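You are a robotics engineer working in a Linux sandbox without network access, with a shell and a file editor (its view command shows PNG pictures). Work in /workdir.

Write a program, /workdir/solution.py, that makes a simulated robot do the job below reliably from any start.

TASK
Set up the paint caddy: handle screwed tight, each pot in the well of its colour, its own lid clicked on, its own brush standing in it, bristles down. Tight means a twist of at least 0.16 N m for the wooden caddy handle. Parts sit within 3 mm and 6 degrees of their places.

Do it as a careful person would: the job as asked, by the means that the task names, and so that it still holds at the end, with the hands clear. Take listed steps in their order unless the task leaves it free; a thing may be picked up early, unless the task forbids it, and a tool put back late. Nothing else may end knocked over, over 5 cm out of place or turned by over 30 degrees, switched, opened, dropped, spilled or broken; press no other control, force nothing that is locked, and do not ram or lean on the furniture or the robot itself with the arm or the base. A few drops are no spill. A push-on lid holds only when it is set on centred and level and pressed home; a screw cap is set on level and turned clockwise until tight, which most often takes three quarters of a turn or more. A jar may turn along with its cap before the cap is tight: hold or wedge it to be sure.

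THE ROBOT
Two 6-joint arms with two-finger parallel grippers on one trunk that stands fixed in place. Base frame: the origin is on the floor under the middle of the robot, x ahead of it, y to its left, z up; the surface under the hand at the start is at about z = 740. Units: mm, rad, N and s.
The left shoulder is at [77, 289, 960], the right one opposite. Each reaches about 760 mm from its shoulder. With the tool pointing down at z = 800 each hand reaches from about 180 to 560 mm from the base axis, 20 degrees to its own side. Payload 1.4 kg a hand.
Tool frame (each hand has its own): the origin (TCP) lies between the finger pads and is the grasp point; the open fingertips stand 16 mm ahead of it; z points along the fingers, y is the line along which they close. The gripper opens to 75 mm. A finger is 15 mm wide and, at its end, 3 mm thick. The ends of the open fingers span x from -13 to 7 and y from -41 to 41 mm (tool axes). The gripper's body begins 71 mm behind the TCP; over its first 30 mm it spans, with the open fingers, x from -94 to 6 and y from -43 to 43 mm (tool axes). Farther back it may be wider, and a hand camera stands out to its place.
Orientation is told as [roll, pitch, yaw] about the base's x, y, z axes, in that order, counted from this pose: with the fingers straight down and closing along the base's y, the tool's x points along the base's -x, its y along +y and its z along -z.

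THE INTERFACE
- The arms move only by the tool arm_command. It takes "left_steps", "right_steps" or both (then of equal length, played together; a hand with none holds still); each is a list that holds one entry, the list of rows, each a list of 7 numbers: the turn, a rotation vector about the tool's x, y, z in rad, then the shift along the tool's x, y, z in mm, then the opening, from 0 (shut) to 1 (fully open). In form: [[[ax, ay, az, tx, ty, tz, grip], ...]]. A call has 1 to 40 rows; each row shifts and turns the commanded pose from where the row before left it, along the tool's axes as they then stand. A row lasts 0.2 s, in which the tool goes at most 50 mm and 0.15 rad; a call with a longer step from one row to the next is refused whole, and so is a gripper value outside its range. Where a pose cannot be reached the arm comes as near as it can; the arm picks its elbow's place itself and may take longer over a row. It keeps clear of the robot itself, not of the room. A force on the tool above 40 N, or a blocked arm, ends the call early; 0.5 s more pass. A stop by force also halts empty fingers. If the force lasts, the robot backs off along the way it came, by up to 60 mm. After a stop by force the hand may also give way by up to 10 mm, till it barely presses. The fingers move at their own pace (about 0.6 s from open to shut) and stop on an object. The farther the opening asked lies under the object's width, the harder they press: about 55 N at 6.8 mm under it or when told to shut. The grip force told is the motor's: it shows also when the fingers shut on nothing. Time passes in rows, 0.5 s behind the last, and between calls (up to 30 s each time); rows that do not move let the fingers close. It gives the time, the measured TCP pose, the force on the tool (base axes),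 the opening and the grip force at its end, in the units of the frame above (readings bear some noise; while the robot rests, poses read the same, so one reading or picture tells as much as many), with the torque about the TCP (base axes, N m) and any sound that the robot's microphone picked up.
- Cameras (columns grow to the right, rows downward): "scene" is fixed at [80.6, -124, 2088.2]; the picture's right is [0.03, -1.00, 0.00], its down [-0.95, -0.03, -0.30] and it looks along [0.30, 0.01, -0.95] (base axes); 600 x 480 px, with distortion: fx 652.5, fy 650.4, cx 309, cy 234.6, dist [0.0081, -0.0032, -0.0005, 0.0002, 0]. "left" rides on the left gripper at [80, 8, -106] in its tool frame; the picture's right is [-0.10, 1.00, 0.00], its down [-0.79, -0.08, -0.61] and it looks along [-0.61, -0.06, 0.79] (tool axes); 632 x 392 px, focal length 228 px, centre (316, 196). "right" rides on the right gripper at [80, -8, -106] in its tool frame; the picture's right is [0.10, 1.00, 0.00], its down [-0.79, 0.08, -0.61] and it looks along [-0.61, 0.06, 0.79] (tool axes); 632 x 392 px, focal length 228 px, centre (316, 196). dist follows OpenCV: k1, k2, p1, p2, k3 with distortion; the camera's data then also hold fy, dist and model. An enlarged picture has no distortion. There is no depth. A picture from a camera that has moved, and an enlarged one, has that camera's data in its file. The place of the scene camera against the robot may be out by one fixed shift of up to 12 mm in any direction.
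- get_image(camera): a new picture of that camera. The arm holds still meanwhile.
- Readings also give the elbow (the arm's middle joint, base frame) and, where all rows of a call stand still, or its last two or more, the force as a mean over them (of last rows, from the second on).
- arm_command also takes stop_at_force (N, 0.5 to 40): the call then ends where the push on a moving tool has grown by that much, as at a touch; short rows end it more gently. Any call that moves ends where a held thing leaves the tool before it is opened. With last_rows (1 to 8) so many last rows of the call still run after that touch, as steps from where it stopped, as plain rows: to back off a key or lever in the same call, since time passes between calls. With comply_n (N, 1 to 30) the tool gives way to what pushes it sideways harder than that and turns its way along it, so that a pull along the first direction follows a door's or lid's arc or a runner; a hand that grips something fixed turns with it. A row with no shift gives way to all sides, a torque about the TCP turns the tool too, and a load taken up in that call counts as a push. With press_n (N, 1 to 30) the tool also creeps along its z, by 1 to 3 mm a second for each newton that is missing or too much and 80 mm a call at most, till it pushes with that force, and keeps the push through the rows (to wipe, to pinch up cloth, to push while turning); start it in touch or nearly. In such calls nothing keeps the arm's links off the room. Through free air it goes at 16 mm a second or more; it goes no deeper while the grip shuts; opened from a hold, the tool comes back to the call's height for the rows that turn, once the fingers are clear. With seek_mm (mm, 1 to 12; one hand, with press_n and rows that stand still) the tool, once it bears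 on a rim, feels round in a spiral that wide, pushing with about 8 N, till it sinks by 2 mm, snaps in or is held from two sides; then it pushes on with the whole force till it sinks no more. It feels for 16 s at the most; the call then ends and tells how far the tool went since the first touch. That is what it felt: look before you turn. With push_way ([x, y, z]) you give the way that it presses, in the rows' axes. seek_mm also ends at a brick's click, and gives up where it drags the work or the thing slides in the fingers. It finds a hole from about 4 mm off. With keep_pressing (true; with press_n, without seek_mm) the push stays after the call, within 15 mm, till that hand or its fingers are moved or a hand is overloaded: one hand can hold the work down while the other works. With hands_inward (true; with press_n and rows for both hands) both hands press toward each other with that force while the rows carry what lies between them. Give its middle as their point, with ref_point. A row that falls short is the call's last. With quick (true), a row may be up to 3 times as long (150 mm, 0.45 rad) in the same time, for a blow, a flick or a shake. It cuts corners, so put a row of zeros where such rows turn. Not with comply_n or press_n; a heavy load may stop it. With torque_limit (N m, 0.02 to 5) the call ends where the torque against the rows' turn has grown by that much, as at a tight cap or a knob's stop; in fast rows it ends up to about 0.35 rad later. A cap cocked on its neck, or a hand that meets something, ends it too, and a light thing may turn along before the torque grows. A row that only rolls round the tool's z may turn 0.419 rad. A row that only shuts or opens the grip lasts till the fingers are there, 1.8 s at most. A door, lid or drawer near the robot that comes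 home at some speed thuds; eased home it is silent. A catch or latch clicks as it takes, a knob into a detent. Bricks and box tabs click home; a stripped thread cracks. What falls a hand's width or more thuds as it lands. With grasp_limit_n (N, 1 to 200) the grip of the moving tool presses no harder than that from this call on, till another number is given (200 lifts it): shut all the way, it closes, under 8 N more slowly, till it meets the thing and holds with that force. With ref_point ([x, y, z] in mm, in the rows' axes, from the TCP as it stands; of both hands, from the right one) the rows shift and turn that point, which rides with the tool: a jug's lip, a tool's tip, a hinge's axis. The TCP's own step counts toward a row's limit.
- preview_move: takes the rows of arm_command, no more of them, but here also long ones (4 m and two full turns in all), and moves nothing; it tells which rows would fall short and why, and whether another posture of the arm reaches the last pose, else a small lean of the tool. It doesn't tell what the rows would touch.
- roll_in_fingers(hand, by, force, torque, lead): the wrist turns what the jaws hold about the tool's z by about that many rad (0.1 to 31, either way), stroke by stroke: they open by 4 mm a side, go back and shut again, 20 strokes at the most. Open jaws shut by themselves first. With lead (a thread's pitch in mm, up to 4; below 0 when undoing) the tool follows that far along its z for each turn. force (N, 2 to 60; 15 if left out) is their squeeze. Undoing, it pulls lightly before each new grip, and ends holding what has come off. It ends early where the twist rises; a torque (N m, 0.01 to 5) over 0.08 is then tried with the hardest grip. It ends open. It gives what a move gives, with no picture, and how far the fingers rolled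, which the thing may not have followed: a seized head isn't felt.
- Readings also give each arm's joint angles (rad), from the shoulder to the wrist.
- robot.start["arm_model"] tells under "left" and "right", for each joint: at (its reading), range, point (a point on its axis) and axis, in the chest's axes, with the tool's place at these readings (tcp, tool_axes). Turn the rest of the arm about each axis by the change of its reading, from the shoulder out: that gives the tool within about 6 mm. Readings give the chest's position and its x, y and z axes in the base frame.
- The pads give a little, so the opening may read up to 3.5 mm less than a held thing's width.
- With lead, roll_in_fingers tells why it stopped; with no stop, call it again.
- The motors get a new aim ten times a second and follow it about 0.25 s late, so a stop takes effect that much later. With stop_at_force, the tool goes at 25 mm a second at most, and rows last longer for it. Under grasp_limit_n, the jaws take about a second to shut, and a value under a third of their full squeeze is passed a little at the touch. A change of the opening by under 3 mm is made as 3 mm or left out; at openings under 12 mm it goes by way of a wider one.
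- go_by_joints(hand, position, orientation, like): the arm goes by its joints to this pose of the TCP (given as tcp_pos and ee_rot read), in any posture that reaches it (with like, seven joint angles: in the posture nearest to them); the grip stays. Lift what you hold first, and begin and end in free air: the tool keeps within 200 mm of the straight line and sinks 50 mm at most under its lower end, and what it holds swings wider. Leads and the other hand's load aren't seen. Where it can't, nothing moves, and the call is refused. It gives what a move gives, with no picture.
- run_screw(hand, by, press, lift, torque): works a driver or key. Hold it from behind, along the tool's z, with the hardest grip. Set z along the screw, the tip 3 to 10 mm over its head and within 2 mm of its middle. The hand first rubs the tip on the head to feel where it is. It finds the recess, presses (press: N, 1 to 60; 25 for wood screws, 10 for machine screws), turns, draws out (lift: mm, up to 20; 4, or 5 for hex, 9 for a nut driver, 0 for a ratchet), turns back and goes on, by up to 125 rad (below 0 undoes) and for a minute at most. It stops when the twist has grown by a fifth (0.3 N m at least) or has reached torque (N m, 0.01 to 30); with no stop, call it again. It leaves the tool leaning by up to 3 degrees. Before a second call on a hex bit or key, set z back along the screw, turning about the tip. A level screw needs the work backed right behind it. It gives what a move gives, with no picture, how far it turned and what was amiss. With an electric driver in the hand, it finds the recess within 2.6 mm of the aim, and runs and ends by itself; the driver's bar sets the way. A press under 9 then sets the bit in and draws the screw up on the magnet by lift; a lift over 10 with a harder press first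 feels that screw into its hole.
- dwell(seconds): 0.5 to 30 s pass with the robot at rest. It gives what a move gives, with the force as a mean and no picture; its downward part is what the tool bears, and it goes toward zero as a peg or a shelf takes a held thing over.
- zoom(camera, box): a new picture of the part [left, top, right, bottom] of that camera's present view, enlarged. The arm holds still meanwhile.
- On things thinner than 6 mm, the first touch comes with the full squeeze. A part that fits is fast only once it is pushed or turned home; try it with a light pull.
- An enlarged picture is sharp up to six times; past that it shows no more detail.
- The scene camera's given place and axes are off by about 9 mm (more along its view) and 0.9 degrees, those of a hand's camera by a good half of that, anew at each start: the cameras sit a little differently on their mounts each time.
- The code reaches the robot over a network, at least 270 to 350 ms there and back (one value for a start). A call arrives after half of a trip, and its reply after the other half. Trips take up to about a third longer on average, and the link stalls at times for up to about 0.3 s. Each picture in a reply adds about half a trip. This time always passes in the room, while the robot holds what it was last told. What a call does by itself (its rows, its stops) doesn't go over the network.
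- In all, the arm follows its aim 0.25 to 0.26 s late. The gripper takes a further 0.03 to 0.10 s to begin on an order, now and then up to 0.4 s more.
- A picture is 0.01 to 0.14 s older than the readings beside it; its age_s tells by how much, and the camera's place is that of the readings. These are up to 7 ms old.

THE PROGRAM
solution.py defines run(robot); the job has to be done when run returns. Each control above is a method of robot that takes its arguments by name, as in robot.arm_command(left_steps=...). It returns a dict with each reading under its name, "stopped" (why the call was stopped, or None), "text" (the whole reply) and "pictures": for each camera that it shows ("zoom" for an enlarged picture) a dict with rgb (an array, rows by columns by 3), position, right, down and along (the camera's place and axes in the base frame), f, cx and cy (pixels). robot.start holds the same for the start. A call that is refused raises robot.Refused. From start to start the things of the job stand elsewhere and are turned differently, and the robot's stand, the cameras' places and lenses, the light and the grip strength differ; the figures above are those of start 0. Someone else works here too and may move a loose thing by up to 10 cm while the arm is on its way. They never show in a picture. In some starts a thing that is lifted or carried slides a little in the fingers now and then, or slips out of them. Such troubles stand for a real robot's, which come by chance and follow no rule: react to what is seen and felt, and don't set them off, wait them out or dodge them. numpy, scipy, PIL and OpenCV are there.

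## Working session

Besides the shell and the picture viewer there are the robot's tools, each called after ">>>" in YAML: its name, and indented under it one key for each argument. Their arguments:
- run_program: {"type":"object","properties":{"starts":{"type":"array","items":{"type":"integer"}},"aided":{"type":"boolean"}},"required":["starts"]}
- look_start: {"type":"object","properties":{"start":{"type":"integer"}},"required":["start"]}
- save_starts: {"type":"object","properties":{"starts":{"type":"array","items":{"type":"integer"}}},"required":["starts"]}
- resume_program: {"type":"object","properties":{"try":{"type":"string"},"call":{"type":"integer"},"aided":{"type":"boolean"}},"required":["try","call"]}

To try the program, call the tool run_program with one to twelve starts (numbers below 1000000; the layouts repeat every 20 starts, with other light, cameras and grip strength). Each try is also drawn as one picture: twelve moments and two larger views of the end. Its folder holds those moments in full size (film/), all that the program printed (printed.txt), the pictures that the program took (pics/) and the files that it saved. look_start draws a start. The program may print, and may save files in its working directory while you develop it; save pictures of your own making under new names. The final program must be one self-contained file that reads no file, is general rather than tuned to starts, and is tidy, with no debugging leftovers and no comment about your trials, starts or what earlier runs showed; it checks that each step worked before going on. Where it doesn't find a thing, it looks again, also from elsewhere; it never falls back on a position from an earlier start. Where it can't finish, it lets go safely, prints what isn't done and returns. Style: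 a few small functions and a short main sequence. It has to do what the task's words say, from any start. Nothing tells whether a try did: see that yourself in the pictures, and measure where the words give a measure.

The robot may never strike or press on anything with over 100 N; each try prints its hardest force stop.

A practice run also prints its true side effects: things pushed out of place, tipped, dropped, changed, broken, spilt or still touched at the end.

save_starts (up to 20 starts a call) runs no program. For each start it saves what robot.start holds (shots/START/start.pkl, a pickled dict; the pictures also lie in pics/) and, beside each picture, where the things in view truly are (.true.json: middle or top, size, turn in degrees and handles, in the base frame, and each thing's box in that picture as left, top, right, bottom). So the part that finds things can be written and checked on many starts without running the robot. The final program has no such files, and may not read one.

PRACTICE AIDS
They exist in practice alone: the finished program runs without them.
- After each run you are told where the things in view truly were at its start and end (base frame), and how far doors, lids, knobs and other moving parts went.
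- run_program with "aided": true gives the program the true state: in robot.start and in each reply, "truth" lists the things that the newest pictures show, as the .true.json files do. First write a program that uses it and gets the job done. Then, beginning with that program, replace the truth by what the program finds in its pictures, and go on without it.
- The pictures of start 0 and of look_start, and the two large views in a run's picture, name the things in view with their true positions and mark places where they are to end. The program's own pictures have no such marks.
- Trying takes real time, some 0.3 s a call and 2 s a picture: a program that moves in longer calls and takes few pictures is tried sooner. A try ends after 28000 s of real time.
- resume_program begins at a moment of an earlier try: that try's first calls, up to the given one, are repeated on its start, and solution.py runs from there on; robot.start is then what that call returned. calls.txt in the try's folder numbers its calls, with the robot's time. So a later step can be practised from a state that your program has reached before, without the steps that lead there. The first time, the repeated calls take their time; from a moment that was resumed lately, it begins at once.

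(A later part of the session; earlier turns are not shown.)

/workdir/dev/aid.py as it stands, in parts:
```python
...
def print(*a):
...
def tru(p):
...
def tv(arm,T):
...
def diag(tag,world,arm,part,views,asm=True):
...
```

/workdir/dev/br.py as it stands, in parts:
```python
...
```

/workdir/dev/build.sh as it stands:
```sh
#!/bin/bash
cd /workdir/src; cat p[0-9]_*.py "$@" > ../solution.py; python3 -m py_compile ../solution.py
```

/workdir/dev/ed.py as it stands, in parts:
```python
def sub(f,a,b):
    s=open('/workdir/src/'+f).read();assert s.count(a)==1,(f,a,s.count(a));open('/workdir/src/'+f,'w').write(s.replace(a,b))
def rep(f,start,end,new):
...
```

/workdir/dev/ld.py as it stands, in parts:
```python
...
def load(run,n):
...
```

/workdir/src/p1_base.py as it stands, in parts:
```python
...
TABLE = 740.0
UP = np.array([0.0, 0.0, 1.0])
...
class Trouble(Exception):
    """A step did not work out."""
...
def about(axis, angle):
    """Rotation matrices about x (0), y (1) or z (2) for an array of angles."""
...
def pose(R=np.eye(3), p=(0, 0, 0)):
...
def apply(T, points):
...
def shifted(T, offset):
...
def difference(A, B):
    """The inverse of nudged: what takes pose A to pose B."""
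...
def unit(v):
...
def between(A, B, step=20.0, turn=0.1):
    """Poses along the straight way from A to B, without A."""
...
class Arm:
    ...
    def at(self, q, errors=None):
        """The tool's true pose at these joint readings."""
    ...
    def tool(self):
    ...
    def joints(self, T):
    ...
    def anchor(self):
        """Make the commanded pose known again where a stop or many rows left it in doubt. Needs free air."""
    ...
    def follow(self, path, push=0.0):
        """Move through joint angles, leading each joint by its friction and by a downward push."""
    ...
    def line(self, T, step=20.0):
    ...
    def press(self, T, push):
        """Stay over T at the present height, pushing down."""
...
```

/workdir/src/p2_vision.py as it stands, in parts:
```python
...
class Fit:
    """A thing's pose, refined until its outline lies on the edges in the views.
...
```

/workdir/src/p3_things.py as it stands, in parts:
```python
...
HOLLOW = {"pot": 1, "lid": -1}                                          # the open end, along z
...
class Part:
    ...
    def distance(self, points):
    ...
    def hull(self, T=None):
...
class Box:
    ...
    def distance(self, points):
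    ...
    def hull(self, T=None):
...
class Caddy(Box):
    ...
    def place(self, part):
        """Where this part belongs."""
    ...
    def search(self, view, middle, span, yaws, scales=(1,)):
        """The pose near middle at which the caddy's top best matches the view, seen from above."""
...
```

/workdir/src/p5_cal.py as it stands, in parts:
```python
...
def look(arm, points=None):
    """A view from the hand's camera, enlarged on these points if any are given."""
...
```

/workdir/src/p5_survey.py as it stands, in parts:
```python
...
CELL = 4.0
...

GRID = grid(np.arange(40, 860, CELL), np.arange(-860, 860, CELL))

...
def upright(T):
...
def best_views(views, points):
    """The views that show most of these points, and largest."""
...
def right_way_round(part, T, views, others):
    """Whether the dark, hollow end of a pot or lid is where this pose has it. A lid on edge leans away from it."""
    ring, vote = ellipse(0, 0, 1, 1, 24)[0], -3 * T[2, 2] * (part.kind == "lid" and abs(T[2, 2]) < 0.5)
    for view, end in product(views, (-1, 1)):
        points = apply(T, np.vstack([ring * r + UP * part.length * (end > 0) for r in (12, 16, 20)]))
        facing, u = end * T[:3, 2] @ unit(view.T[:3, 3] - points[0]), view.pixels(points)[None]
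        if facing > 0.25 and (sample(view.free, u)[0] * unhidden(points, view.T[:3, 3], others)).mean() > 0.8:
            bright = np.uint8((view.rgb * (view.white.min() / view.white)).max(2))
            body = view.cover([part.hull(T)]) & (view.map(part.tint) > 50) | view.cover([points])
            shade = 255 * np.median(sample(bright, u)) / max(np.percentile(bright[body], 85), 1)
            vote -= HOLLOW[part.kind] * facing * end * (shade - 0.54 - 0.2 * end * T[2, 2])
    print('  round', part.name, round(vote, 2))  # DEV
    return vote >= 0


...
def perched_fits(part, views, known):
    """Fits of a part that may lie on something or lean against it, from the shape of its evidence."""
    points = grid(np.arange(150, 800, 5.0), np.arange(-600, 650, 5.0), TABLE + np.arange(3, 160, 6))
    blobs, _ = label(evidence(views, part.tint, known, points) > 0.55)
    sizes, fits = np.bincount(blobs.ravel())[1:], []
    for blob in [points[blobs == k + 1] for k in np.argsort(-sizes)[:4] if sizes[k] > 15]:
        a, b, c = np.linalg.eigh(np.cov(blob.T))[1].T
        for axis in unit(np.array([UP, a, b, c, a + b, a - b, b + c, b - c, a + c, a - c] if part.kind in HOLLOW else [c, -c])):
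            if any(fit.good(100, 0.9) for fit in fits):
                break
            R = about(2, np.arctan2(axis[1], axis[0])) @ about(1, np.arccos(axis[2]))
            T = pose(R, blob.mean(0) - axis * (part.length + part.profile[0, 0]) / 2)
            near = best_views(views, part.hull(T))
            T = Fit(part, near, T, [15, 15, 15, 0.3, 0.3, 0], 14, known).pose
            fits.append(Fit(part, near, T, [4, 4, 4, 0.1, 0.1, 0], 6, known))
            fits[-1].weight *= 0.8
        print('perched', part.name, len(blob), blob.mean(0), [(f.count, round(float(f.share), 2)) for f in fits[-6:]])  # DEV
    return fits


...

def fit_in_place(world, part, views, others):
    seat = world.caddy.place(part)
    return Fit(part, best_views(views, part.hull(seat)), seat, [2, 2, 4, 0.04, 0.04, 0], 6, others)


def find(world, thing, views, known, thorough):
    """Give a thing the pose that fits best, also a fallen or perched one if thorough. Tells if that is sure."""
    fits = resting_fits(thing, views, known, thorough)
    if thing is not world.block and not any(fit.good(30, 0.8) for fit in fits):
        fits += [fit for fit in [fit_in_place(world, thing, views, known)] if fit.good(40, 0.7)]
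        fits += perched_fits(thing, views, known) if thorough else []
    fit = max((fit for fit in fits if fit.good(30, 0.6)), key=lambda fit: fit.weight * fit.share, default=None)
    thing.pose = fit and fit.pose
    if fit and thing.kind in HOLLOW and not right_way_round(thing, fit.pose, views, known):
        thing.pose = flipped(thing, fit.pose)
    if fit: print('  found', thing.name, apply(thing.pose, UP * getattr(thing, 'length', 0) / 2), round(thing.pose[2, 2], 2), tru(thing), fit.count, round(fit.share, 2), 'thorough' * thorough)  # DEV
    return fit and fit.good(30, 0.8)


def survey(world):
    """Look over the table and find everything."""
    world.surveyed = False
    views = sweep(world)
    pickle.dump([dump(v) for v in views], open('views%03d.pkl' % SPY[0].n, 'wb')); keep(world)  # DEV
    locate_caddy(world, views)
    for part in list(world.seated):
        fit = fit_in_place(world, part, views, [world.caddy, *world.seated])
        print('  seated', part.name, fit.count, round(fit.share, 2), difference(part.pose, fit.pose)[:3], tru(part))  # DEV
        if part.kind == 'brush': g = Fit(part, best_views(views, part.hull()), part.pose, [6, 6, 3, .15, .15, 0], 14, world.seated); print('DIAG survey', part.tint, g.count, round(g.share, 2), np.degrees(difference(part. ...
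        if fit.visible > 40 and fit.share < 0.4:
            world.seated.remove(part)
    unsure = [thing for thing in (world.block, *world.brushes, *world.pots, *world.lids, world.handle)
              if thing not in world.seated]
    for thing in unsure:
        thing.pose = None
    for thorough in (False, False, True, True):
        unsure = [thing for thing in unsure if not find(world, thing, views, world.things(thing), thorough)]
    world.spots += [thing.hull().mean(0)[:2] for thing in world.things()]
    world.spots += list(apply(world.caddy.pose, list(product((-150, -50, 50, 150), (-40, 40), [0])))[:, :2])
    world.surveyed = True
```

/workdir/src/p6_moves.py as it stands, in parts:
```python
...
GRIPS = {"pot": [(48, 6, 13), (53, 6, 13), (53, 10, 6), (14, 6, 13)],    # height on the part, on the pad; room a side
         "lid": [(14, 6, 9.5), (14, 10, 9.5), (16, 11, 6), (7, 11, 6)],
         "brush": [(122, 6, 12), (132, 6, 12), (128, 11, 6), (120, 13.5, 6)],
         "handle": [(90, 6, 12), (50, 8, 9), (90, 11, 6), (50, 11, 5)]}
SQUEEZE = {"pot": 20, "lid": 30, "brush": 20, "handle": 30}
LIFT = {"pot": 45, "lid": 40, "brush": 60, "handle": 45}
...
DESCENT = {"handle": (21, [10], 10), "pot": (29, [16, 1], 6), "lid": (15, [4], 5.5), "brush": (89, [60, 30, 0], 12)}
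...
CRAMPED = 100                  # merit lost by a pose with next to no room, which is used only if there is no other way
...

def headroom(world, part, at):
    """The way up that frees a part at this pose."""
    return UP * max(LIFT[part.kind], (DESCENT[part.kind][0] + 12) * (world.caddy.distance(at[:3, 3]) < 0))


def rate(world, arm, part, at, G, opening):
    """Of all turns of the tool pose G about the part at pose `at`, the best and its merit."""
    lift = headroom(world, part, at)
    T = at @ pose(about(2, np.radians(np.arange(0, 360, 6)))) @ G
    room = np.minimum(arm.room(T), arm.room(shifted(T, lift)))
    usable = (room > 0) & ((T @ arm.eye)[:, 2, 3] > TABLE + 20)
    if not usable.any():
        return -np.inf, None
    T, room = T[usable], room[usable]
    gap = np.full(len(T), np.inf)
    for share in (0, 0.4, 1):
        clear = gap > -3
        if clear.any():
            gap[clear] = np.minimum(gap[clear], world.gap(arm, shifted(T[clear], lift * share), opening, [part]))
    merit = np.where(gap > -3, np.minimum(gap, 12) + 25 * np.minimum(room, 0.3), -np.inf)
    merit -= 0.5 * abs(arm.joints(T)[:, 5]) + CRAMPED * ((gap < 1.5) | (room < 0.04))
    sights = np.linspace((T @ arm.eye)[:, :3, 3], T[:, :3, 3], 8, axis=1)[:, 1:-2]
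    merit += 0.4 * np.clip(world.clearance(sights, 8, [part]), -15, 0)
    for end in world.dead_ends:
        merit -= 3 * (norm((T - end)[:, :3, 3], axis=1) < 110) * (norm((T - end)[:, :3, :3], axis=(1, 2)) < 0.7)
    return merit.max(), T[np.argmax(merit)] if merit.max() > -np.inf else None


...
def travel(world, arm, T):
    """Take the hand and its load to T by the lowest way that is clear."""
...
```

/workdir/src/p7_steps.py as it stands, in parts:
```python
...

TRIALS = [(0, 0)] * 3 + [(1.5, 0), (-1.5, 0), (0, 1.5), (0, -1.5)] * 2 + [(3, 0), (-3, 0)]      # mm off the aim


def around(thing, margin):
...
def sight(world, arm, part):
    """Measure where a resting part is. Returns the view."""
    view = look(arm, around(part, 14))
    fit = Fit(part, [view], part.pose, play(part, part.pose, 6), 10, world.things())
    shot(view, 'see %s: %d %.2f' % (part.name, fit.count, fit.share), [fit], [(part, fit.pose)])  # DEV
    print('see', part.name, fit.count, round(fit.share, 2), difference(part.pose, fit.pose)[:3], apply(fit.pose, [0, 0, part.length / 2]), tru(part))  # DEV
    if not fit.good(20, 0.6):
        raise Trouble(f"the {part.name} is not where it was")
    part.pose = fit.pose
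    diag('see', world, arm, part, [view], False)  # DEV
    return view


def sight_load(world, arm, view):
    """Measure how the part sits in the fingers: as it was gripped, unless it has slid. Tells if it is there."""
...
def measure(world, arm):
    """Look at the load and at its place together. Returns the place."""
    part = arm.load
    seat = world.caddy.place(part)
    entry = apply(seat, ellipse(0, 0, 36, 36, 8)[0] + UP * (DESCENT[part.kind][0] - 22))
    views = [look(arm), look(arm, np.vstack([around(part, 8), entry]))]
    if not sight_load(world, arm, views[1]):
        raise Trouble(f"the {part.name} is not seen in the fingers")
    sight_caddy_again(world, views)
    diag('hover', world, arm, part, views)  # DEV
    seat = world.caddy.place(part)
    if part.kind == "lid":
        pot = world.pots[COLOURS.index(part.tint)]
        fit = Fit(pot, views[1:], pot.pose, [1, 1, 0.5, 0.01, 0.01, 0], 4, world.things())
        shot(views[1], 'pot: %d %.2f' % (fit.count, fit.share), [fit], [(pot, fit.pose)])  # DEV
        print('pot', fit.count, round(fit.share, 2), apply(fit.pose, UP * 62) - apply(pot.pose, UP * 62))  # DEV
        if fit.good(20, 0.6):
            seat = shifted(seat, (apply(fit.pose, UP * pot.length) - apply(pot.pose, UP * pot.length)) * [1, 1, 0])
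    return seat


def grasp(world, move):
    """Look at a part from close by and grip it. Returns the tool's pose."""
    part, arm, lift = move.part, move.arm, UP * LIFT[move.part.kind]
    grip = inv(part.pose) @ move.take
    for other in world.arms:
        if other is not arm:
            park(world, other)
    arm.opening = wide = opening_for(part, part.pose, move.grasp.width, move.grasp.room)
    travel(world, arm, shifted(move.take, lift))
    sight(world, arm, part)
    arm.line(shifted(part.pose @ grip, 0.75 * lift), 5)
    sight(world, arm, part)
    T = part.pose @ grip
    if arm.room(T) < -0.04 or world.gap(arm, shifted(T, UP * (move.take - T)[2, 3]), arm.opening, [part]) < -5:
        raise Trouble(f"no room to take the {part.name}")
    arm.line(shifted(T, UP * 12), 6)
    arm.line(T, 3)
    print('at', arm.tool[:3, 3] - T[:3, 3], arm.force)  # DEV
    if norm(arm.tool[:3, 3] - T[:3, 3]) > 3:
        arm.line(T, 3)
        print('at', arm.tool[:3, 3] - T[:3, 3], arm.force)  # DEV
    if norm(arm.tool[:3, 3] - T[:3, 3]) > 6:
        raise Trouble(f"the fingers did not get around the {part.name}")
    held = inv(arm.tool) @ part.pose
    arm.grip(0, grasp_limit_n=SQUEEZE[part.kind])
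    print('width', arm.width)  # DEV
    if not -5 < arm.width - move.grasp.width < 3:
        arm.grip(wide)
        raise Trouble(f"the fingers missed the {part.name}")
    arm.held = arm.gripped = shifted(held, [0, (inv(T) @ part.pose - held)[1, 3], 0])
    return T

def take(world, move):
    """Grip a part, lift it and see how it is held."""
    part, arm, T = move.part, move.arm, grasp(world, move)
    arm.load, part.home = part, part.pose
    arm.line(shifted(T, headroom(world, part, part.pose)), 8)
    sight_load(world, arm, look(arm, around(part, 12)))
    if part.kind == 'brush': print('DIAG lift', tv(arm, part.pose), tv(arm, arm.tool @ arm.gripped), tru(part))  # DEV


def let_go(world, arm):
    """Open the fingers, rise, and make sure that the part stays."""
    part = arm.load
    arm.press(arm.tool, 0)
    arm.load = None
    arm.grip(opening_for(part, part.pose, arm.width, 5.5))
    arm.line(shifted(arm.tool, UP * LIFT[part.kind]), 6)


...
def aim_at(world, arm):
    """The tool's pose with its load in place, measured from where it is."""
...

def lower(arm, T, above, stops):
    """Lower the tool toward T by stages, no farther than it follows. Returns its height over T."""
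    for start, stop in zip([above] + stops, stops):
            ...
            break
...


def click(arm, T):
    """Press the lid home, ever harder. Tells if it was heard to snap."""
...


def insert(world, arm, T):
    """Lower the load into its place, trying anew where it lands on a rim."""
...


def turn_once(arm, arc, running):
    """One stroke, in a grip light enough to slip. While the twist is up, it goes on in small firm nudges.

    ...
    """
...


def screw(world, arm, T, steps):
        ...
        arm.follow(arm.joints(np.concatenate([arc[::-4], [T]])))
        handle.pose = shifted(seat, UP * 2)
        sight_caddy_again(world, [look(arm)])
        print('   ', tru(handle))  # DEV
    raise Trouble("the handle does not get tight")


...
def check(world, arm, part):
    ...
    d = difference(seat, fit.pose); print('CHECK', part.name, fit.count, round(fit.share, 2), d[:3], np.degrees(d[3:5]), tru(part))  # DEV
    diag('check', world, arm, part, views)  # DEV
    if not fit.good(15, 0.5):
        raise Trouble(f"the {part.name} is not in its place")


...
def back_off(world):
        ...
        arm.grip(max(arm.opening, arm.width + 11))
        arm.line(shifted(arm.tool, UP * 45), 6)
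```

View /workdir/dev/v.png

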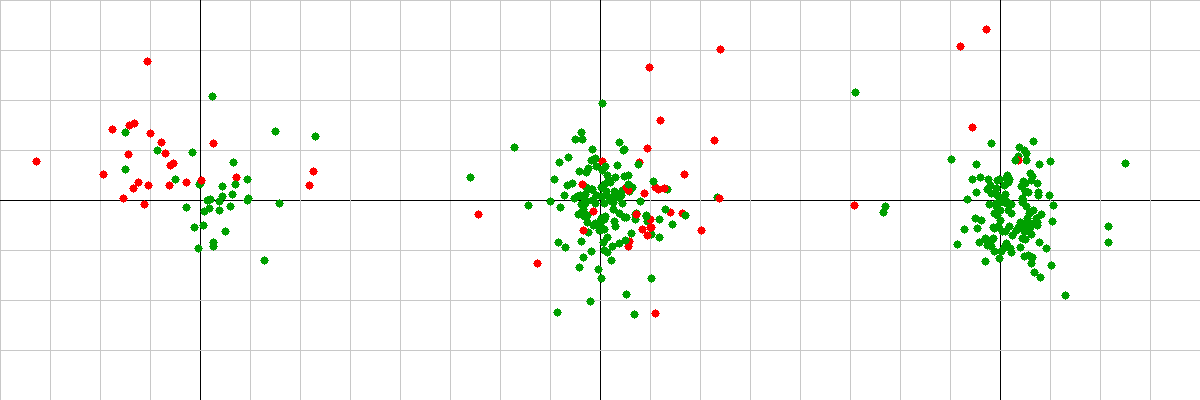

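```bash
cd /workdir; grep -h "DIAG survey" runs/043*/log.txt | cut -c1-150; grep -h "DIAG check" runs/043*/log.txt | cut -c1-170; python3 dev/br.py '043*'
```

```text
#912 DIAG survey red 333 0.95 [-0.  -0.4] [ 0.9 -1.3 -0.8] ([463.0, 167.0, 826.0], -40.0, 0)
#912 DIAG survey yellow 385 0.95 [ 0.1 -0. ] [-1.   0.6 -0.2] ([478.0, 95.0, 826.0], 19.0, 0)
#912 DIAG survey green 365 0.91 [ 0.2 -0.9] [-0.4 -1.5  1. ] ([505.0, -27.0, 827.0], -33.0, 1)
#912 DIAG survey blue 373 0.97 [-0.   0.1] [-1.7 -0.7  0.2] ([520.0, -100.0, 826.0], -70.0, 0)
#873 DIAG survey red 362 0.98 [-0.4  0.4] [2.  0.1 0.3] ([594.0, -42.0, 826.0], -56.0, 0)
#873 DIAG survey yellow 320 0.92 [-1.5 -0.1] [ 1.6  1.1 -0.2] ([555.0, 23.0, 827.0], -38.0, 1)
#873 DIAG survey green 316 0.83 [-0.6 -0.3] [-0.3 -0.7 -0.7] ([488.0, 127.0, 826.0], -18.0, 0)
#873 DIAG survey blue 390 0.97 [3.4 2.5] [1.2 1.5 0.4] ([451.0, 193.0, 827.0], -31.0, 5)
#745 DIAG survey red 298 0.96 [ 0.3 -0.5] [-1.2 -1.7  0.2] ([435.0, 386.0, 826.0], -11.0, 0)
#745 DIAG survey yellow 365 0.98 [-0.3 -0.6] [-0.6 -1.   0.2] ([435.0, 311.0, 827.0], -10.0, 1)
#745 DIAG survey green 398 0.98 [-0.  -0.5] [-0.7  1.1  0.3] ([436.0, 190.0, 826.0], -28.0, 0)
#745 DIAG survey blue 280 0.81 [-0.9  0.7] [-2.2  0.5 -0. ] ([434.0, 113.0, 827.0], -46.0, 1)
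#930 DIAG survey red 357 0.88 [-0.7 -0.1] [-1.8  0.7  0.3] ([435.0, 288.0, 826.0], -98.0, 0)
#930 DIAG survey yellow 367 0.9 [ 0.1 -0.2] [0.2 0.5 0. ] ([435.0, 213.0, 827.0], -104.0, 1)
#930 DIAG survey green 397 0.98 [-0.3  0. ] [-1.  -1.3  0.4] ([433.0, 87.0, 826.0], -92.0, 0)
#930 DIAG survey blue 364 0.98 [ 0.  -0.6] [-0.3 -1.6 -0. ] ([433.0, 12.0, 827.0], -104.0, 1)
#863 DIAG survey red 379 0.97 [1.1 0.1] [1.1 0.2 0.3] ([512.0, 230.0, 827.0], -44.0, 1)
#863 DIAG survey yellow 381 0.97 [0.2 0.2] [-1.1  1.4  0. ] ([506.0, 156.0, 826.0], -56.0, 0)
#863 DIAG survey green 384 0.95 [ 0.2 -0.1] [-0.2 -1.7  0. ] ([498.0, 29.0, 826.0], -45.0, 0)
#863 DIAG survey blue 377 0.96 [ 0.2 -0.1] [-0.1  0.1  0.1] ([493.0, -43.0, 826.0], -69.0, 0)
#787 DIAG check red right est (0.0,-0.0) free (-0.9,-0.3) sd0.9 (0.0,0.0) sd2.9 (0.0,0.0) sd2.9 dir 58 true 0
#813 DIAG check yellow right est (-0.0,-0.0) free (-0.5,-0.1) sd1.1 (0.1,-0.4) sd1.2 (-0.4,0.2) sd0.4 dir 81 true 0
#838 DIAG check green right est (-0.0,-0.1) free (-0.9,0.5) sd0.8 (0.2,-0.2) sd0.3 (-0.4,-0.2) sd0.1 dir 59 true 1
#863 DIAG check blue right est (0.0,0.0) free (-1.3,-0.1) sd1.1 (0.2,0.1) sd0.4 (-0.3,-0.2) sd0.1 dir 34 true 0
#750 DIAG check red right est (-0.2,-0.1) free (-0.9,-0.1) sd1.2 (0.3,-0.1) sd2.7 (-0.1,-0.4) sd0.2 dir 25 true 0
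#775 DIAG check yellow right est (-0.2,-0.0) free (-1.4,0.0) sd1.2 (1.0,0.4) sd1.0 (-0.1,-0.0) sd0.1 dir 32 true 1
#800 DIAG check green right est (-0.2,0.0) free (-1.5,-0.1) sd1.1 (0.9,0.1) sd0.9 (0.0,0.2) sd0.1 dir 45 true 0
#825 DIAG check blue right est (-0.2,0.0) free (2.4,1.1) sd1.3 (0.0,0.0) sd2.9 (-0.5,-0.1) sd2.3 dir 50 true 5
#621 DIAG check red left est (-0.1,-0.0) free (0.5,0.0) sd0.9 (-0.9,-0.7) sd0.7 (-0.1,0.1) sd0.2 dir 11 true 0
#646 DIAG check yellow left est (-0.1,-0.0) free (-1.5,0.6) sd1.2 (0.4,0.1) sd2.6 (-0.1,0.1) sd0.1 dir -1 true 1
#671 DIAG check green right est (0.1,0.0) free (-1.0,0.0) sd1.0 (0.4,-0.1) sd0.3 (-0.3,-0.0) sd0.1 dir 49 true 0
#698 DIAG check blue left est (-0.1,0.1) free (0.4,-0.1) sd0.7 (0.1,-0.0) sd0.6 (-0.3,-0.2) sd0.3 dir -30 true 1
#806 DIAG check red left est (-0.0,-0.0) free (-1.2,-0.2) sd1.4 (0.3,-0.0) sd2.8 (-0.2,0.3) sd0.4 dir -7 true 0
#831 DIAG check yellow left est (0.0,-0.0) free (-0.7,-0.3) sd1.3 (0.5,0.2) sd0.7 (-0.2,0.3) sd0.1 dir -32 true 1
#858 DIAG check green right est (0.0,0.0) free (0.2,-0.2) sd0.7 (-0.0,0.1) sd0.4 (-0.2,-0.1) sd0.1 dir 51 true 0
#883 DIAG check blue right est (0.0,0.1) free (0.3,0.7) sd0.6 (-0.0,0.2) sd0.2 (-0.1,0.0) sd0.1 dir 45 true 1
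#740 DIAG check red right est (-0.1,0.1) free (-0.2,0.4) sd1.3 (0.0,0.0) sd2.9 (0.0,0.0) sd2.9 dir 50 true 1
#765 DIAG check yellow right est (-0.1,0.0) free (-2.0,-0.0) sd1.3 (0.0,0.0) sd2.9 (-0.1,-0.1) sd0.9 dir 25 true 0
#790 DIAG check green right est (0.0,-0.0) free (-0.7,-0.1) sd0.8 (0.2,-0.1) sd0.3 (-0.5,0.0) sd0.1 dir 44 true 0
#815 DIAG check blue right est (-0.0,0.0) free (-0.3,-0.1) sd0.6 (-0.1,0.1) sd0.2 (-0.2,-0.0) sd0.1 dir 38 true 0
043_start129 r 0/0 d1.0 s1 | y 0/0 d1.0 s1 | g 1/1 d1.0 s1 | b 0/0 d1.0 s2
043_start133 r 0/0 d1.0 s1 | y 1/1 d1.0 s1 | g 0/0 d0.0 s1 | b 5/5 d2.2 s2
043_start134 r 0/0 d1.4 s0 | y 1/1 d1.4 s2 | g 0/0 d1.0 s0 | b 1/1 d1.0 s0
043_start135 r 0/0 d1.0 s1 | y 1/1 d1.0 s1 | g 0/0 d1.0 s1 | b 1/1 d1.0 s1
043_start136 r 1/1 d1.4 s0 | y 0/0 d1.4 s1 | g 0/0 d1.0 s1 | b 0/0 d0.0 s1
[(0, 12), (1, 7), (5, 1)]
```

```bash
cd /workdir; grep -B8 -A1 "did not get around" runs/043_start135/log.txt | cut -c1-170; grep -B14 "Setback: the blue lid is not" runs/043_start135/log.txt | cut -c1-170; echo; grep -A48 "===== yellow pot left tilt 52.0 stop None" runs/043_start133/log.txt | grep -v " caddy " | cut -c1-170
```

```text
#557 click 24 [ 0.1 -0.  -2.7] [-2.4  1.3 24. ] heard: snap
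#562 caddy 199 0.97 [1.4 0.  0.8] [425.2 153.1 772.7] -90.6 ([428.0, 150.0, 764.0], -91.0, 0)
#562 CHECK yellow lid 65 0.81 [ 0.7  0.3 -0.2] [0.2 0.7] ([435.0, 212.0, 811.0], -85.0, 0)
#562 ===== green lid right tilt 23.0 stop None 
#568 see green lid 77 0.96 [ 0.7 -0.1 -0.4] [529.6  37.2 750.6] ([532.0, 34.0, 751.0], -23.0, 0)
#570 see green lid 78 0.98 [-0.2  0.9  0.2] [529.3  38.1 750.8] ([532.0, 34.0, 751.0], -23.0, 0)
#572 at [-2.9 -2.2 -3.7] [-0.7 -0.6  0.4]
#573 at [4.4 2.4 5.4] [-0.8 -0.7 -0.6]
#573 Setback: the fingers did not get around the green lid
#620   seated brown handle 730 0.92 [ 0.6  0.  -0.8] ([434.0, 150.0, 827.0], 130.0, 0)
#640 click 16 [-1.2  1.  -1.5] [ 0.4 -0.2 14.9] 
#641    ! heard: snap
#641 click 20 [-0.5  0.6 -2.6] [-1.3  1.2 19.9] heard: snap
#646 caddy 161 1.0 [0.3 0.3 0.9] [425.4 154.  772.7] -90.4 ([428.0, 150.0, 764.0], -91.0, 0)
#646 CHECK green lid 49 0.83 [-0.4  0.2  0.6] [-1.2  0. ] ([434.0, 88.0, 811.0], -72.0, 0)
#646 ===== blue lid left tilt 38.0 stop [290.   70.9 769.1] 
#649 see blue lid 64 1.0 [0.3 1.5 1.2] [226.6 254.5 749.8] ([230.0, 252.0, 751.0], -58.0, 0)
#651 see blue lid 64 1.0 [0.3 0.3 0.1] [226.9 254.2 749.7] ([230.0, 252.0, 751.0], -58.0, 0)
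#653 at [-0.1 -0.1  1.1] [-0.1  0.4  0.6]
#654 width 54.5
#656 held blue lid 45 1.0 [ 0.5  0.  -0.6] [-0.  0.] [230.  255.7 787.1] 179.9 ([233.0, 254.0, 788.0], -58.0, 0)
#659 held blue lid 45 1.0 [ 0.5  0.1 -0.6] [-0.  0.] [288.3  60.8 809.5] 97.2 ([291.0, 61.0, 809.0], 180.0, 83)
#662 set [-3.8  1.8 -0.6] [-0.7  0.4  4.3]
#666 see blue lid 4 0.05 [-0.1  1.7 -1. ] [284.6  62.5 767.9] ([289.0, 86.0, 751.0], -179.0, 180)
#666 Setback: the blue lid is not where it was

#372 ===== yellow pot left tilt 52.0 stop None 
#376 see yellow pot 112 1.0 [-1.2 -0.6  0.4] [521.5 412.1 771.4] ([531.0, 411.0, 771.0], -8.0, 0)
#378 see yellow pot 112 1.0 [ 0.1  0.2 -0.2] [521.6 412.3 771.2] ([531.0, 411.0, 771.0], -8.0, 0)
#380 at [1.6 1.2 2.4] [-1.9 -1.4  0.5]
#381 at [1.  0.7 2.3] [-2.  -1.6  0.8]
#382 width 47.5
#384 held yellow pot 81 1.0 [0.1 0.6 0.1] [-0.1  0.1] [520.2 410.4 811.5] 1.2 ([529.0, 410.0, 810.0], -8.0, 1)
#388 held yellow pot 82 1.0 [0.  0.6 0. ] [-0.1  0.2] [543.7  23.1 816.5] 0.5 ([553.0, 21.0, 816.0], 96.0, 1)
#389    stray [-0.6  0.9 -0. ] [0. 0. 0.]
#391 held yellow pot 77 0.95 [0.  0.7 0.2] [-0.1  0.1] [545.5  24.  806.3] 0.5 ([554.0, 21.0, 806.0], 96.0, 0)
#392 down 16 [-0.1 -0.4 18.9] [-1.5  1.4  2.2]
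#393 down 1 [ 0.4  1.6 16.7] [-4.9 -0.3  5.2]
#394 press [-1.  -0.1 10.5] [ 1.6 -0.9 -0.1]
#395    stray [-0.4  3.9 -0. ] [ 0.3 -0.4  0. ]
#397 held yellow pot 76 0.95 [-0.1  1.   0.1] [0.3 0.2] [546.   27.5 802.3] 1.1 ([555.0, 26.0, 803.0], 96.0, 1)
#398 down 16 [ 2.  -0.9 22.6] [-2.   2.1  1.1]
#399 press [-1.3  1.3 18.2] [ 4.3 -1.6  0.4]
#400    stray [-1.1  1.2 -0. ] [ 0.3 -1.6  0. ]
#402 held yellow pot 78 0.96 [-0.   1.   0.2] [0.2 0.2] [544.8  22.2 801.3] 0.4 ([555.0, 22.0, 801.0], 96.0, 0)
#403 down 16 [ 0.8  0.7 21. ] [-2.3  2.4  0.8]
#404 down 1 [ 0.   1.2 17.8] [-5.   3.8  5.1]
#405 press [-0.9  3.   8.1] [ 1.8 -0.1  0. ]
#406    stray [ 0.4  0.  -0. ] [ 1.4 -0.3  0. ]
#408 held yellow pot 78 0.96 [0.  1.  0.2] [0.2 0.2] [546.8  20.9 808.7] 0.1 ([556.0, 20.0, 809.0], 96.0, 0)
#409 down 16 [-0.8 -0.2 19.3] [-1.2  0.4  2.4]
#410 down 1 [-0.7  0.1 17.7] [-5.4  4.   5.1]
#411 press [-0.5  1.7 10.8] [ 1.4 -0.1 -0.3]
#412    stray [0.  0.2 0. ] [-0.6 -2.4  0. ]
#414 held yellow pot 79 0.98 [0.  1.  0.1] [0.3 0.2] [544.7  19.1 808.8] 0.5 ([554.0, 18.0, 809.0], 96.0, 1)
#415 down 16 [ 0.7  0.5 20.6] [-1.9  3.   1.1]
#416 down 1 [ 0.7  0.9 18.2] [-3.4  2.3  4.3]
#417 press [-1.3 -0.1 12.4] [ 3.9 -0.7  0. ]
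#418    stray [-0.1  2.4 -0. ] [-0.9 -0.1  0. ]
#420 held yellow pot 78 0.96 [-0.   1.   0.2] [0.2 0.1] [544.   24.4 804.6] 0.3 ([554.0, 23.0, 805.0], 96.0, 0)
#421 down 16 [ 1.9 -1.2 21.3] [-1.   1.6  0.9]
#422 press [-0.8  0.4 16.7] [ 4.  -2.   0.6]
#423    stray [-0.7  0.3 -0. ] [ 1.4 -2.1 -0. ]
#425 held yellow pot 72 0.9 [0.  1.  0.1] [0.2 0.2] [545.6  20.1 807.3] 0.1 ([556.0, 20.0, 808.0], 96.0, 0)
#426 down 16 [ 2.1 -2.3 23.3] [-2.   2.8  2.1]
#427 press [ 1.1 -0.6 22.4] [ 1.8 -2.8  1.8]
#428    stray [-1.5  1.1 -0. ] [1.2 0.1 0. ]
```

```bash
cd /workdir; python3 - <<'E'
import glob,re,numpy as np
rows=[]
for f in sorted(glob.glob('runs/04[123]_*/log.txt')):
    L=open(f).read().split('\n')
    for a,b in zip(L,L[1:]):
        m=re.search(r'round (\w+) (\w+) (\S+)',a);n=re.search(r'found (\w+ \w+) \[([^\]]*)\] (\S+) \(\[.*\], \S+, (\d+)\) (\d+) (\S+)',b)
        if m and n:
            v=float(m.group(3));up=float(n.group(3));t=int(n.group(4))
            if abs(up)>.9: rows.append((m.group(2),abs(v)*np.sign(up),t,f[5:-8],a.split()[0],m.group(1),n.group(2)))
for k in ('pot','lid'):
    r=[x for x in rows if x[0]==k]
    print(k,np.percentile([x[1] for x in r if x[2]<30],[0,1,5,25,50]).round(2),len(r))
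    print(' low',sorted([x[1:] for x in r if x[2]<30])[:8])
    print(' flipped',sorted([x[1:] for x in r if x[2]>150]))
E
```

```text
pot [0.48 0.51 0.68 1.05 1.39] 115
 low [(np.float64(0.48), 0, '042_start125', '#98', 'red', '263.6 303.  771. '), (np.float64(0.49), 0, '042_start131', '#98', 'yellow', '274.4 315.6 771. '), (np.float64(0.64), 0, '043_start133', '#98', 'red', '269.3 278.5 771. '), (np.float64(0.67), 0, '042_start123', '#99', 'red', '326.5 403.3 771. '), (np.float64(0.67), 0, '043_start130', '#147', 'yellow', '687.4 420.9 771. '), (np.float64(0.67), 0, '043_start130', '#513', 'yellow', '689.3 422.6 771. '), (np.float64(0.68), 0, '043_start130', '#381', 'yellow', '690.5 421.8 771. '), (np.float64(0.71), 0, '043_start130', '#249', 'yellow', '688.7 421.4 771. ')]
 flipped []
lid [-0.02  0.2   0.39  0.78  0.94] 135
 low [(np.float64(-0.02), 0, '043_start135', '#620', 'blue', '226.3 256.  751. '), (np.float64(0.19), 0, '043_start135', '#98', 'blue', '226.  254.9 751. '), (np.float64(0.22), 0, '043_start135', '#509', 'blue', '226.4 254.8 751. '), (np.float64(0.26), 0, '043_start134', '#513', 'blue', '276.3 247.3 751. '), (np.float64(0.34), 0, '043_start134', '#98', 'yellow', '238.8 371.  751. '), (np.float64(0.38), 0, '043_start134', '#513', 'yellow', '274.7 414.9 751. '), (np.float64(0.39), 0, '042_start127', '#98', 'green', ' 354.1 -446.8  751. '), (np.float64(0.39), 0, '043_start130', '#381', 'blue', '605.6 297.6 751. ')]
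 flipped [(np.float64(-1.75), 180, '041_start90', '#148', 'green', '345.1  71.2 751. '), (np.float64(-1.54), 180, '043_start135', '#714', 'blue', '285.5  89.1 751. ')]
```

```bash
cd /workdir; cp -r src src_old6; cat dev/ed.py; cat > /tmp/e.py <<'E'
import sys;sys.path.insert(0,'/workdir/dev')
from ed import *
S='/workdir/src/'
sub(S+'p5_survey.py','np.arange(40, 860, CELL)','np.arange(40, 930, CELL)')
sub(S+'p5_survey.py','np.arange(150, 800, 5.0)','np.arange(150, 850, 5.0)')
sub(S+'p5_survey.py','''            vote -= HOLLOW[part.kind] * facing * end * (shade - 0.54 - 0.2 * end * T[2, 2])''',
'''            daylight = (0.2 if part.kind == "pot" else 0.08) * end * T[2, 2]
            vote -= HOLLOW[part.kind] * facing * end * (shade - 0.54 - daylight)''')
rep(S+'p5_survey.py','def fit_in_place','def find(','''def fit_in_place(world, part, views, others):
    """The fit of a part at its place in the caddy, where a brush may lean."""
    seat, loose = world.caddy.place(part), 3 if part.kind == "brush" else 1
    spread = [2 * loose, 2 * loose, 4, 0.04 * loose, 0.04 * loose, 0]
    return Fit(part, best_views(views, part.hull(seat)), seat, spread, 2 + 4 * loose, others)


''')
rep(S+'p5_survey.py',"        print('  seated'","            world.seated.remove",'''        lean = np.degrees(norm(difference(part.pose, fit.pose)[3:5]))
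        print('  seated', part.name, fit.count, round(fit.share, 2), difference(part.pose, fit.pose)[:3], round(lean, 1), tru(part))  # DEV
        if fit.visible > 40 and (fit.share < 0.4 or part.kind == "brush" and lean > 4):
''')
M=S+'p6_moves.py'
sub(M,'''SQUEEZE = {"pot": 20, "lid": 30, "brush": 20, "handle": 30}''','''SQUEEZE = {"pot": 20, "lid": 30, "brush": 20, "handle": 45}''')
sub(M,'''def headroom(world, part, at):
    """The way up that frees a part at this pose."""
    return UP * max(LIFT[part.kind], (DESCENT[part.kind][0] + 12) * (world.caddy.distance(at[:3, 3]) < 0))
''','''def headroom(world, part, at):
    """The rise that frees a part at this pose."""
    return max(LIFT[part.kind], (DESCENT[part.kind][0] + 12) * (world.caddy.distance(at[:3, 3]) < 0))


def withdrawn(T, distance):
    """The tool drawn up by the steepest way on which open fingers pass what lies between them."""
    closing = T[..., :3, 1]
    return shifted(T, distance * unit(UP - closing * closing[..., 2:]))
''')
rep(M,'    lift = headroom(world, part, at)','    sights = np.linspace','''    rise = headroom(world, part, at)
    T = at @ pose(about(2, np.radians(np.arange(0, 360, 6)))) @ G
    room = np.min([arm.room(stage) for stage in (T, withdrawn(T, rise), shifted(T, UP * rise))], 0)
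    usable = (room > 0) & ((T @ arm.eye)[:, 2, 3] > TABLE + 20)
    if not usable.any():
        return -np.inf, None
    T, room = T[usable], room[usable]
    gap = np.full(len(T), np.inf)
    for stage in [T, withdrawn(T, 0.4 * rise), withdrawn(T, rise)] + [shifted(T, UP * rise)] * (not upright(at)):
        clear = gap > -3
        if clear.any():
            gap[clear] = np.minimum(gap[clear], world.gap(arm, stage[clear], opening, [part]))
    merit = np.where(gap > -3, np.minimum(gap, 12) + 25 * np.minimum(room, 0.3), -np.inf)
    merit -= 0.5 * abs(arm.joints(T)[:, 5]) + 5 * abs(T[:, 2, 1]) + CRAMPED * ((gap < 1.5) | (room < 0.04))
''')
P=S+'p7_steps.py'
sub(P,'''TRIALS = [(0, 0)] * 3 + [(1.5, 0), (-1.5, 0), (0, 1.5), (0, -1.5)] * 2 + [(3, 0), (-3, 0)]      # mm off the aim
''','''# Where to aim, in mm away from the camera and to its left: first for each kind, then on top of that try by try.
LEAD = {"handle": (0.9, -0.3), "pot": (0.3, 0), "lid": (-0.3, 0), "brush": (0, 0)}
TRIALS = np.array([(0, 0)] * 3 + [(1.3, 0), (-1.3, 0), (0, 1.3), (0, -1.3)] * 2 + [(2.6, 0), (-2.6, 0)])
''')
sub(P,'''    part, arm, lift = move.part, move.arm, UP * LIFT[move.part.kind]''','''    part, arm, lift = move.part, move.arm, LIFT[move.part.kind]''')
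sub(P,'travel(world, arm, shifted(move.take, lift))','travel(world, arm, withdrawn(move.take, lift))')
sub(P,'arm.line(shifted(part.pose @ grip, 0.75 * lift), 5)','arm.line(withdrawn(part.pose @ grip, 0.75 * lift), 5)')
rep(P,'    arm.line(shifted(T, UP * 12), 6)','    held = inv(arm.tool)','''    arm.line(withdrawn(T, 12), 6)
    for within in (3, 4, 6):
        arm.line(T, 3)
        print('at', arm.tool[:3, 3] - T[:3, 3], arm.force)  # DEV
        if norm(arm.tool[:3, 3] - T[:3, 3]) < within:
            break
    else:
        raise Trouble(f"the fingers did not get around the {part.name}")
''')
sub(P,'arm.line(shifted(T, headroom(world, part, part.pose)), 8)','arm.line(shifted(T, UP * headroom(world, part, part.pose)), 8)')
sub(P,"    if part.kind == 'brush': print('DIAG lift', tv(arm, part.pose), tv(arm, arm.tool @ arm.gripped), tru(part))  # DEV\n","")
sub(P,"    diag('see', world, arm, part, [view], False)  # DEV\n","")
sub(P,"    diag('hover', world, arm, part, views)  # DEV\n","")
sub(P,"    diag('check', world, arm, part, views)  # DEV\n","")
sub(P,'arm.line(shifted(arm.tool, UP * LIFT[part.kind]), 6)','arm.line(withdrawn(arm.tool, LIFT[part.kind]), 6)')
sub(P,'arm.line(shifted(arm.tool, UP * 45), 6)','arm.line(withdrawn(arm.tool, 45), 6)')
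rep(P,'def lower(','def click(','''def lower(arm, T, above, stops, most):
    """Lower the tool toward T by stages, then push while it sinks. Tells if it is at most this high over T."""
    for start, stop in zip([above] + stops, stops):
        arm.follow(arm.joints(between(shifted(T, UP * start), shifted(T, UP * stop), 3)))
        print('down', stop, arm.tool[:3, 3] - T[:3, 3], arm.force)  # DEV
        if arm.tool[2, 3] - T[2, 3] > stop + 5:
            break
    for push in (3, 4, 5, 5):
        before = arm.tool[2, 3]
        arm.press(T, push)
        print('press' if push == 3 else 'more', arm.tool[:3, 3] - T[:3, 3], arm.force)  # DEV
        if arm.tool[2, 3] - T[2, 3] < most:
            return True
        if push > 3 and before - arm.tool[2, 3] < 1.5:
            break
    return False


''')
rep(P,'def insert(','def turn_once','''def threaded(world, arm):
    """Whether the lowered handle is seen on its stud, not beside it."""
    sight_load(world, arm, look(arm, around(arm.load, 12)))
    return norm((arm.load.pose - world.caddy.place(arm.load))[:2, 3]) < 5


def insert(world, arm, T):
    """Lower the load into its place, trying anew where it lands on a rim."""
    part, strays, arm.heard = arm.load, [], ""
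    above = DESCENT[part.kind][0]
    travel(world, arm, shifted(T, UP * (above + 14)))
    T = aim_at(world, arm)
    ahead = unit((T[:3, 3] - (T @ arm.eye)[:3, 3]) * [1, 1, 0])
    for lead in (TRIALS + LEAD[part.kind]) @ [ahead, np.cross(UP, ahead)]:
        offset = lead - np.sum(strays, 0) / (len(strays) + 1)
        top, hover = (shifted(T, offset + UP * height) for height in (above + 9, above))
        if arm.drift >= 1000:
            arm.line(top, 5)
            arm.anchor()
        arm.follow(arm.joints(np.concatenate([between(arm.tool, top, 5), between(top, hover, 3)])))
        strays.append((arm.tool - hover)[:3, 3] * [1, 1, 0])
        print('   stray', strays[-1], offset)  # DEV
        T = aim_at(world, arm)
        aim = shifted(T, lead - np.sum(strays, 0) / (len(strays) + 1))
        if (lower(arm, aim, *DESCENT[part.kind]) and (part.kind != "lid" or click(arm, aim))
                and (part.kind != "handle" or threaded(world, arm))):
            return T
    raise Trouble(f"the {part.name} does not go in")


''')
sub(P,'''        handle.pose = shifted(seat, UP * 2)
''','''        handle.pose = shifted(seat, UP * 2)
        held = shifted(held, [-3, 0, 7] - apply(held, UP * GRIPS["handle"][0][0]))       # in case it had slid
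''')
E
python3 /tmp/e.py && dev/build.sh ../dev/aid.py && python3 -c "import solution" && grep -n headroom src/*.py
```

```text
def sub(f,a,b):
    s=open('/workdir/src/'+f).read();assert s.count(a)==1,(f,a,s.count(a));open('/workdir/src/'+f,'w').write(s.replace(a,b))
def rep(f,start,end,new):
    s=open('/workdir/src/'+f).read();a=s.index(start);b=s.index(end,a+1) if end else len(s);open('/workdir/src/'+f,'w').write(s[:a]+new+s[b:])Traceback (most recent call last):
  File "/tmp/e.py", line 4, in <module>
    sub(S+'p5_survey.py','np.arange(40, 860, CELL)','np.arange(40, 930, CELL)')
    ~~~^^^^^^^^^^^^^^^^^^^^^^^^^^^^^^^^^^^^^^^^^^^^^^^^^^^^^^^^^^^^^^^^^^^^^^^^
  File "/workdir/dev/ed.py", line 2, in sub
    s=open('/workdir/src/'+f).read();assert s.count(a)==1,(f,a,s.count(a));open('/workdir/src/'+f,'w').write(s.replace(a,b))
      ~~~~^^^^^^^^^^^^^^^^^^^
FileNotFoundError: [Errno 2] No such file or directory: '/workdir/src//workdir/src/p5_survey.py'
```

```bash
cd /workdir; sed -i "s#^S='/workdir/src/'#S=''#" /tmp/e.py; python3 /tmp/e.py && dev/build.sh ../dev/aid.py && python3 -c "import solution" && grep -n headroom src/*.py; cat dev/brief.py | head -40
```

```text
src/p6_moves.py:40:def headroom(world, part, at):
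src/p6_moves.py:53:    rise = headroom(world, part, at)
src/p7_steps.py:112:    arm.line(shifted(T, UP * headroom(world, part, part.pose)), 8)
import sys,glob,re
for d in sorted(glob.glob('/workdir/runs/'+sys.argv[1]+'*')):
    print('##',d.split('/')[-1]);row=[];cur=None
    def flush():
        if cur: row.append('%s:%s'%(cur[0],cur[1]))
    for l in open(d+'/log.txt'):
        n,_,t=l.rstrip().partition(' ')
        if t.startswith('====='):
            flush();w=t.split();cur=[n+w[1][0]+w[2][0].upper()+w[3][0]+w[5][:-2]+('' if w[7]=='None' else '^'),'']
        elif cur and t.startswith('press'): cur[1]+='p'
        elif cur and t.startswith('nudge'): cur[1]+='n'+t.split()[-1]
        elif cur and t.startswith('  slid'): cur[1]+='s'
        elif cur and t.startswith('tight way'): cur[1]+='T'+t.split()[-1]
        elif t.startswith('Setback') or t.startswith('Giving') or ('!' in t and 'snap' not in t and 'stopped' not in t): flush();cur=None;row.append('\n   '+n+' '+t[:110]+'\n')
    flush();print(' '.join(row))
```

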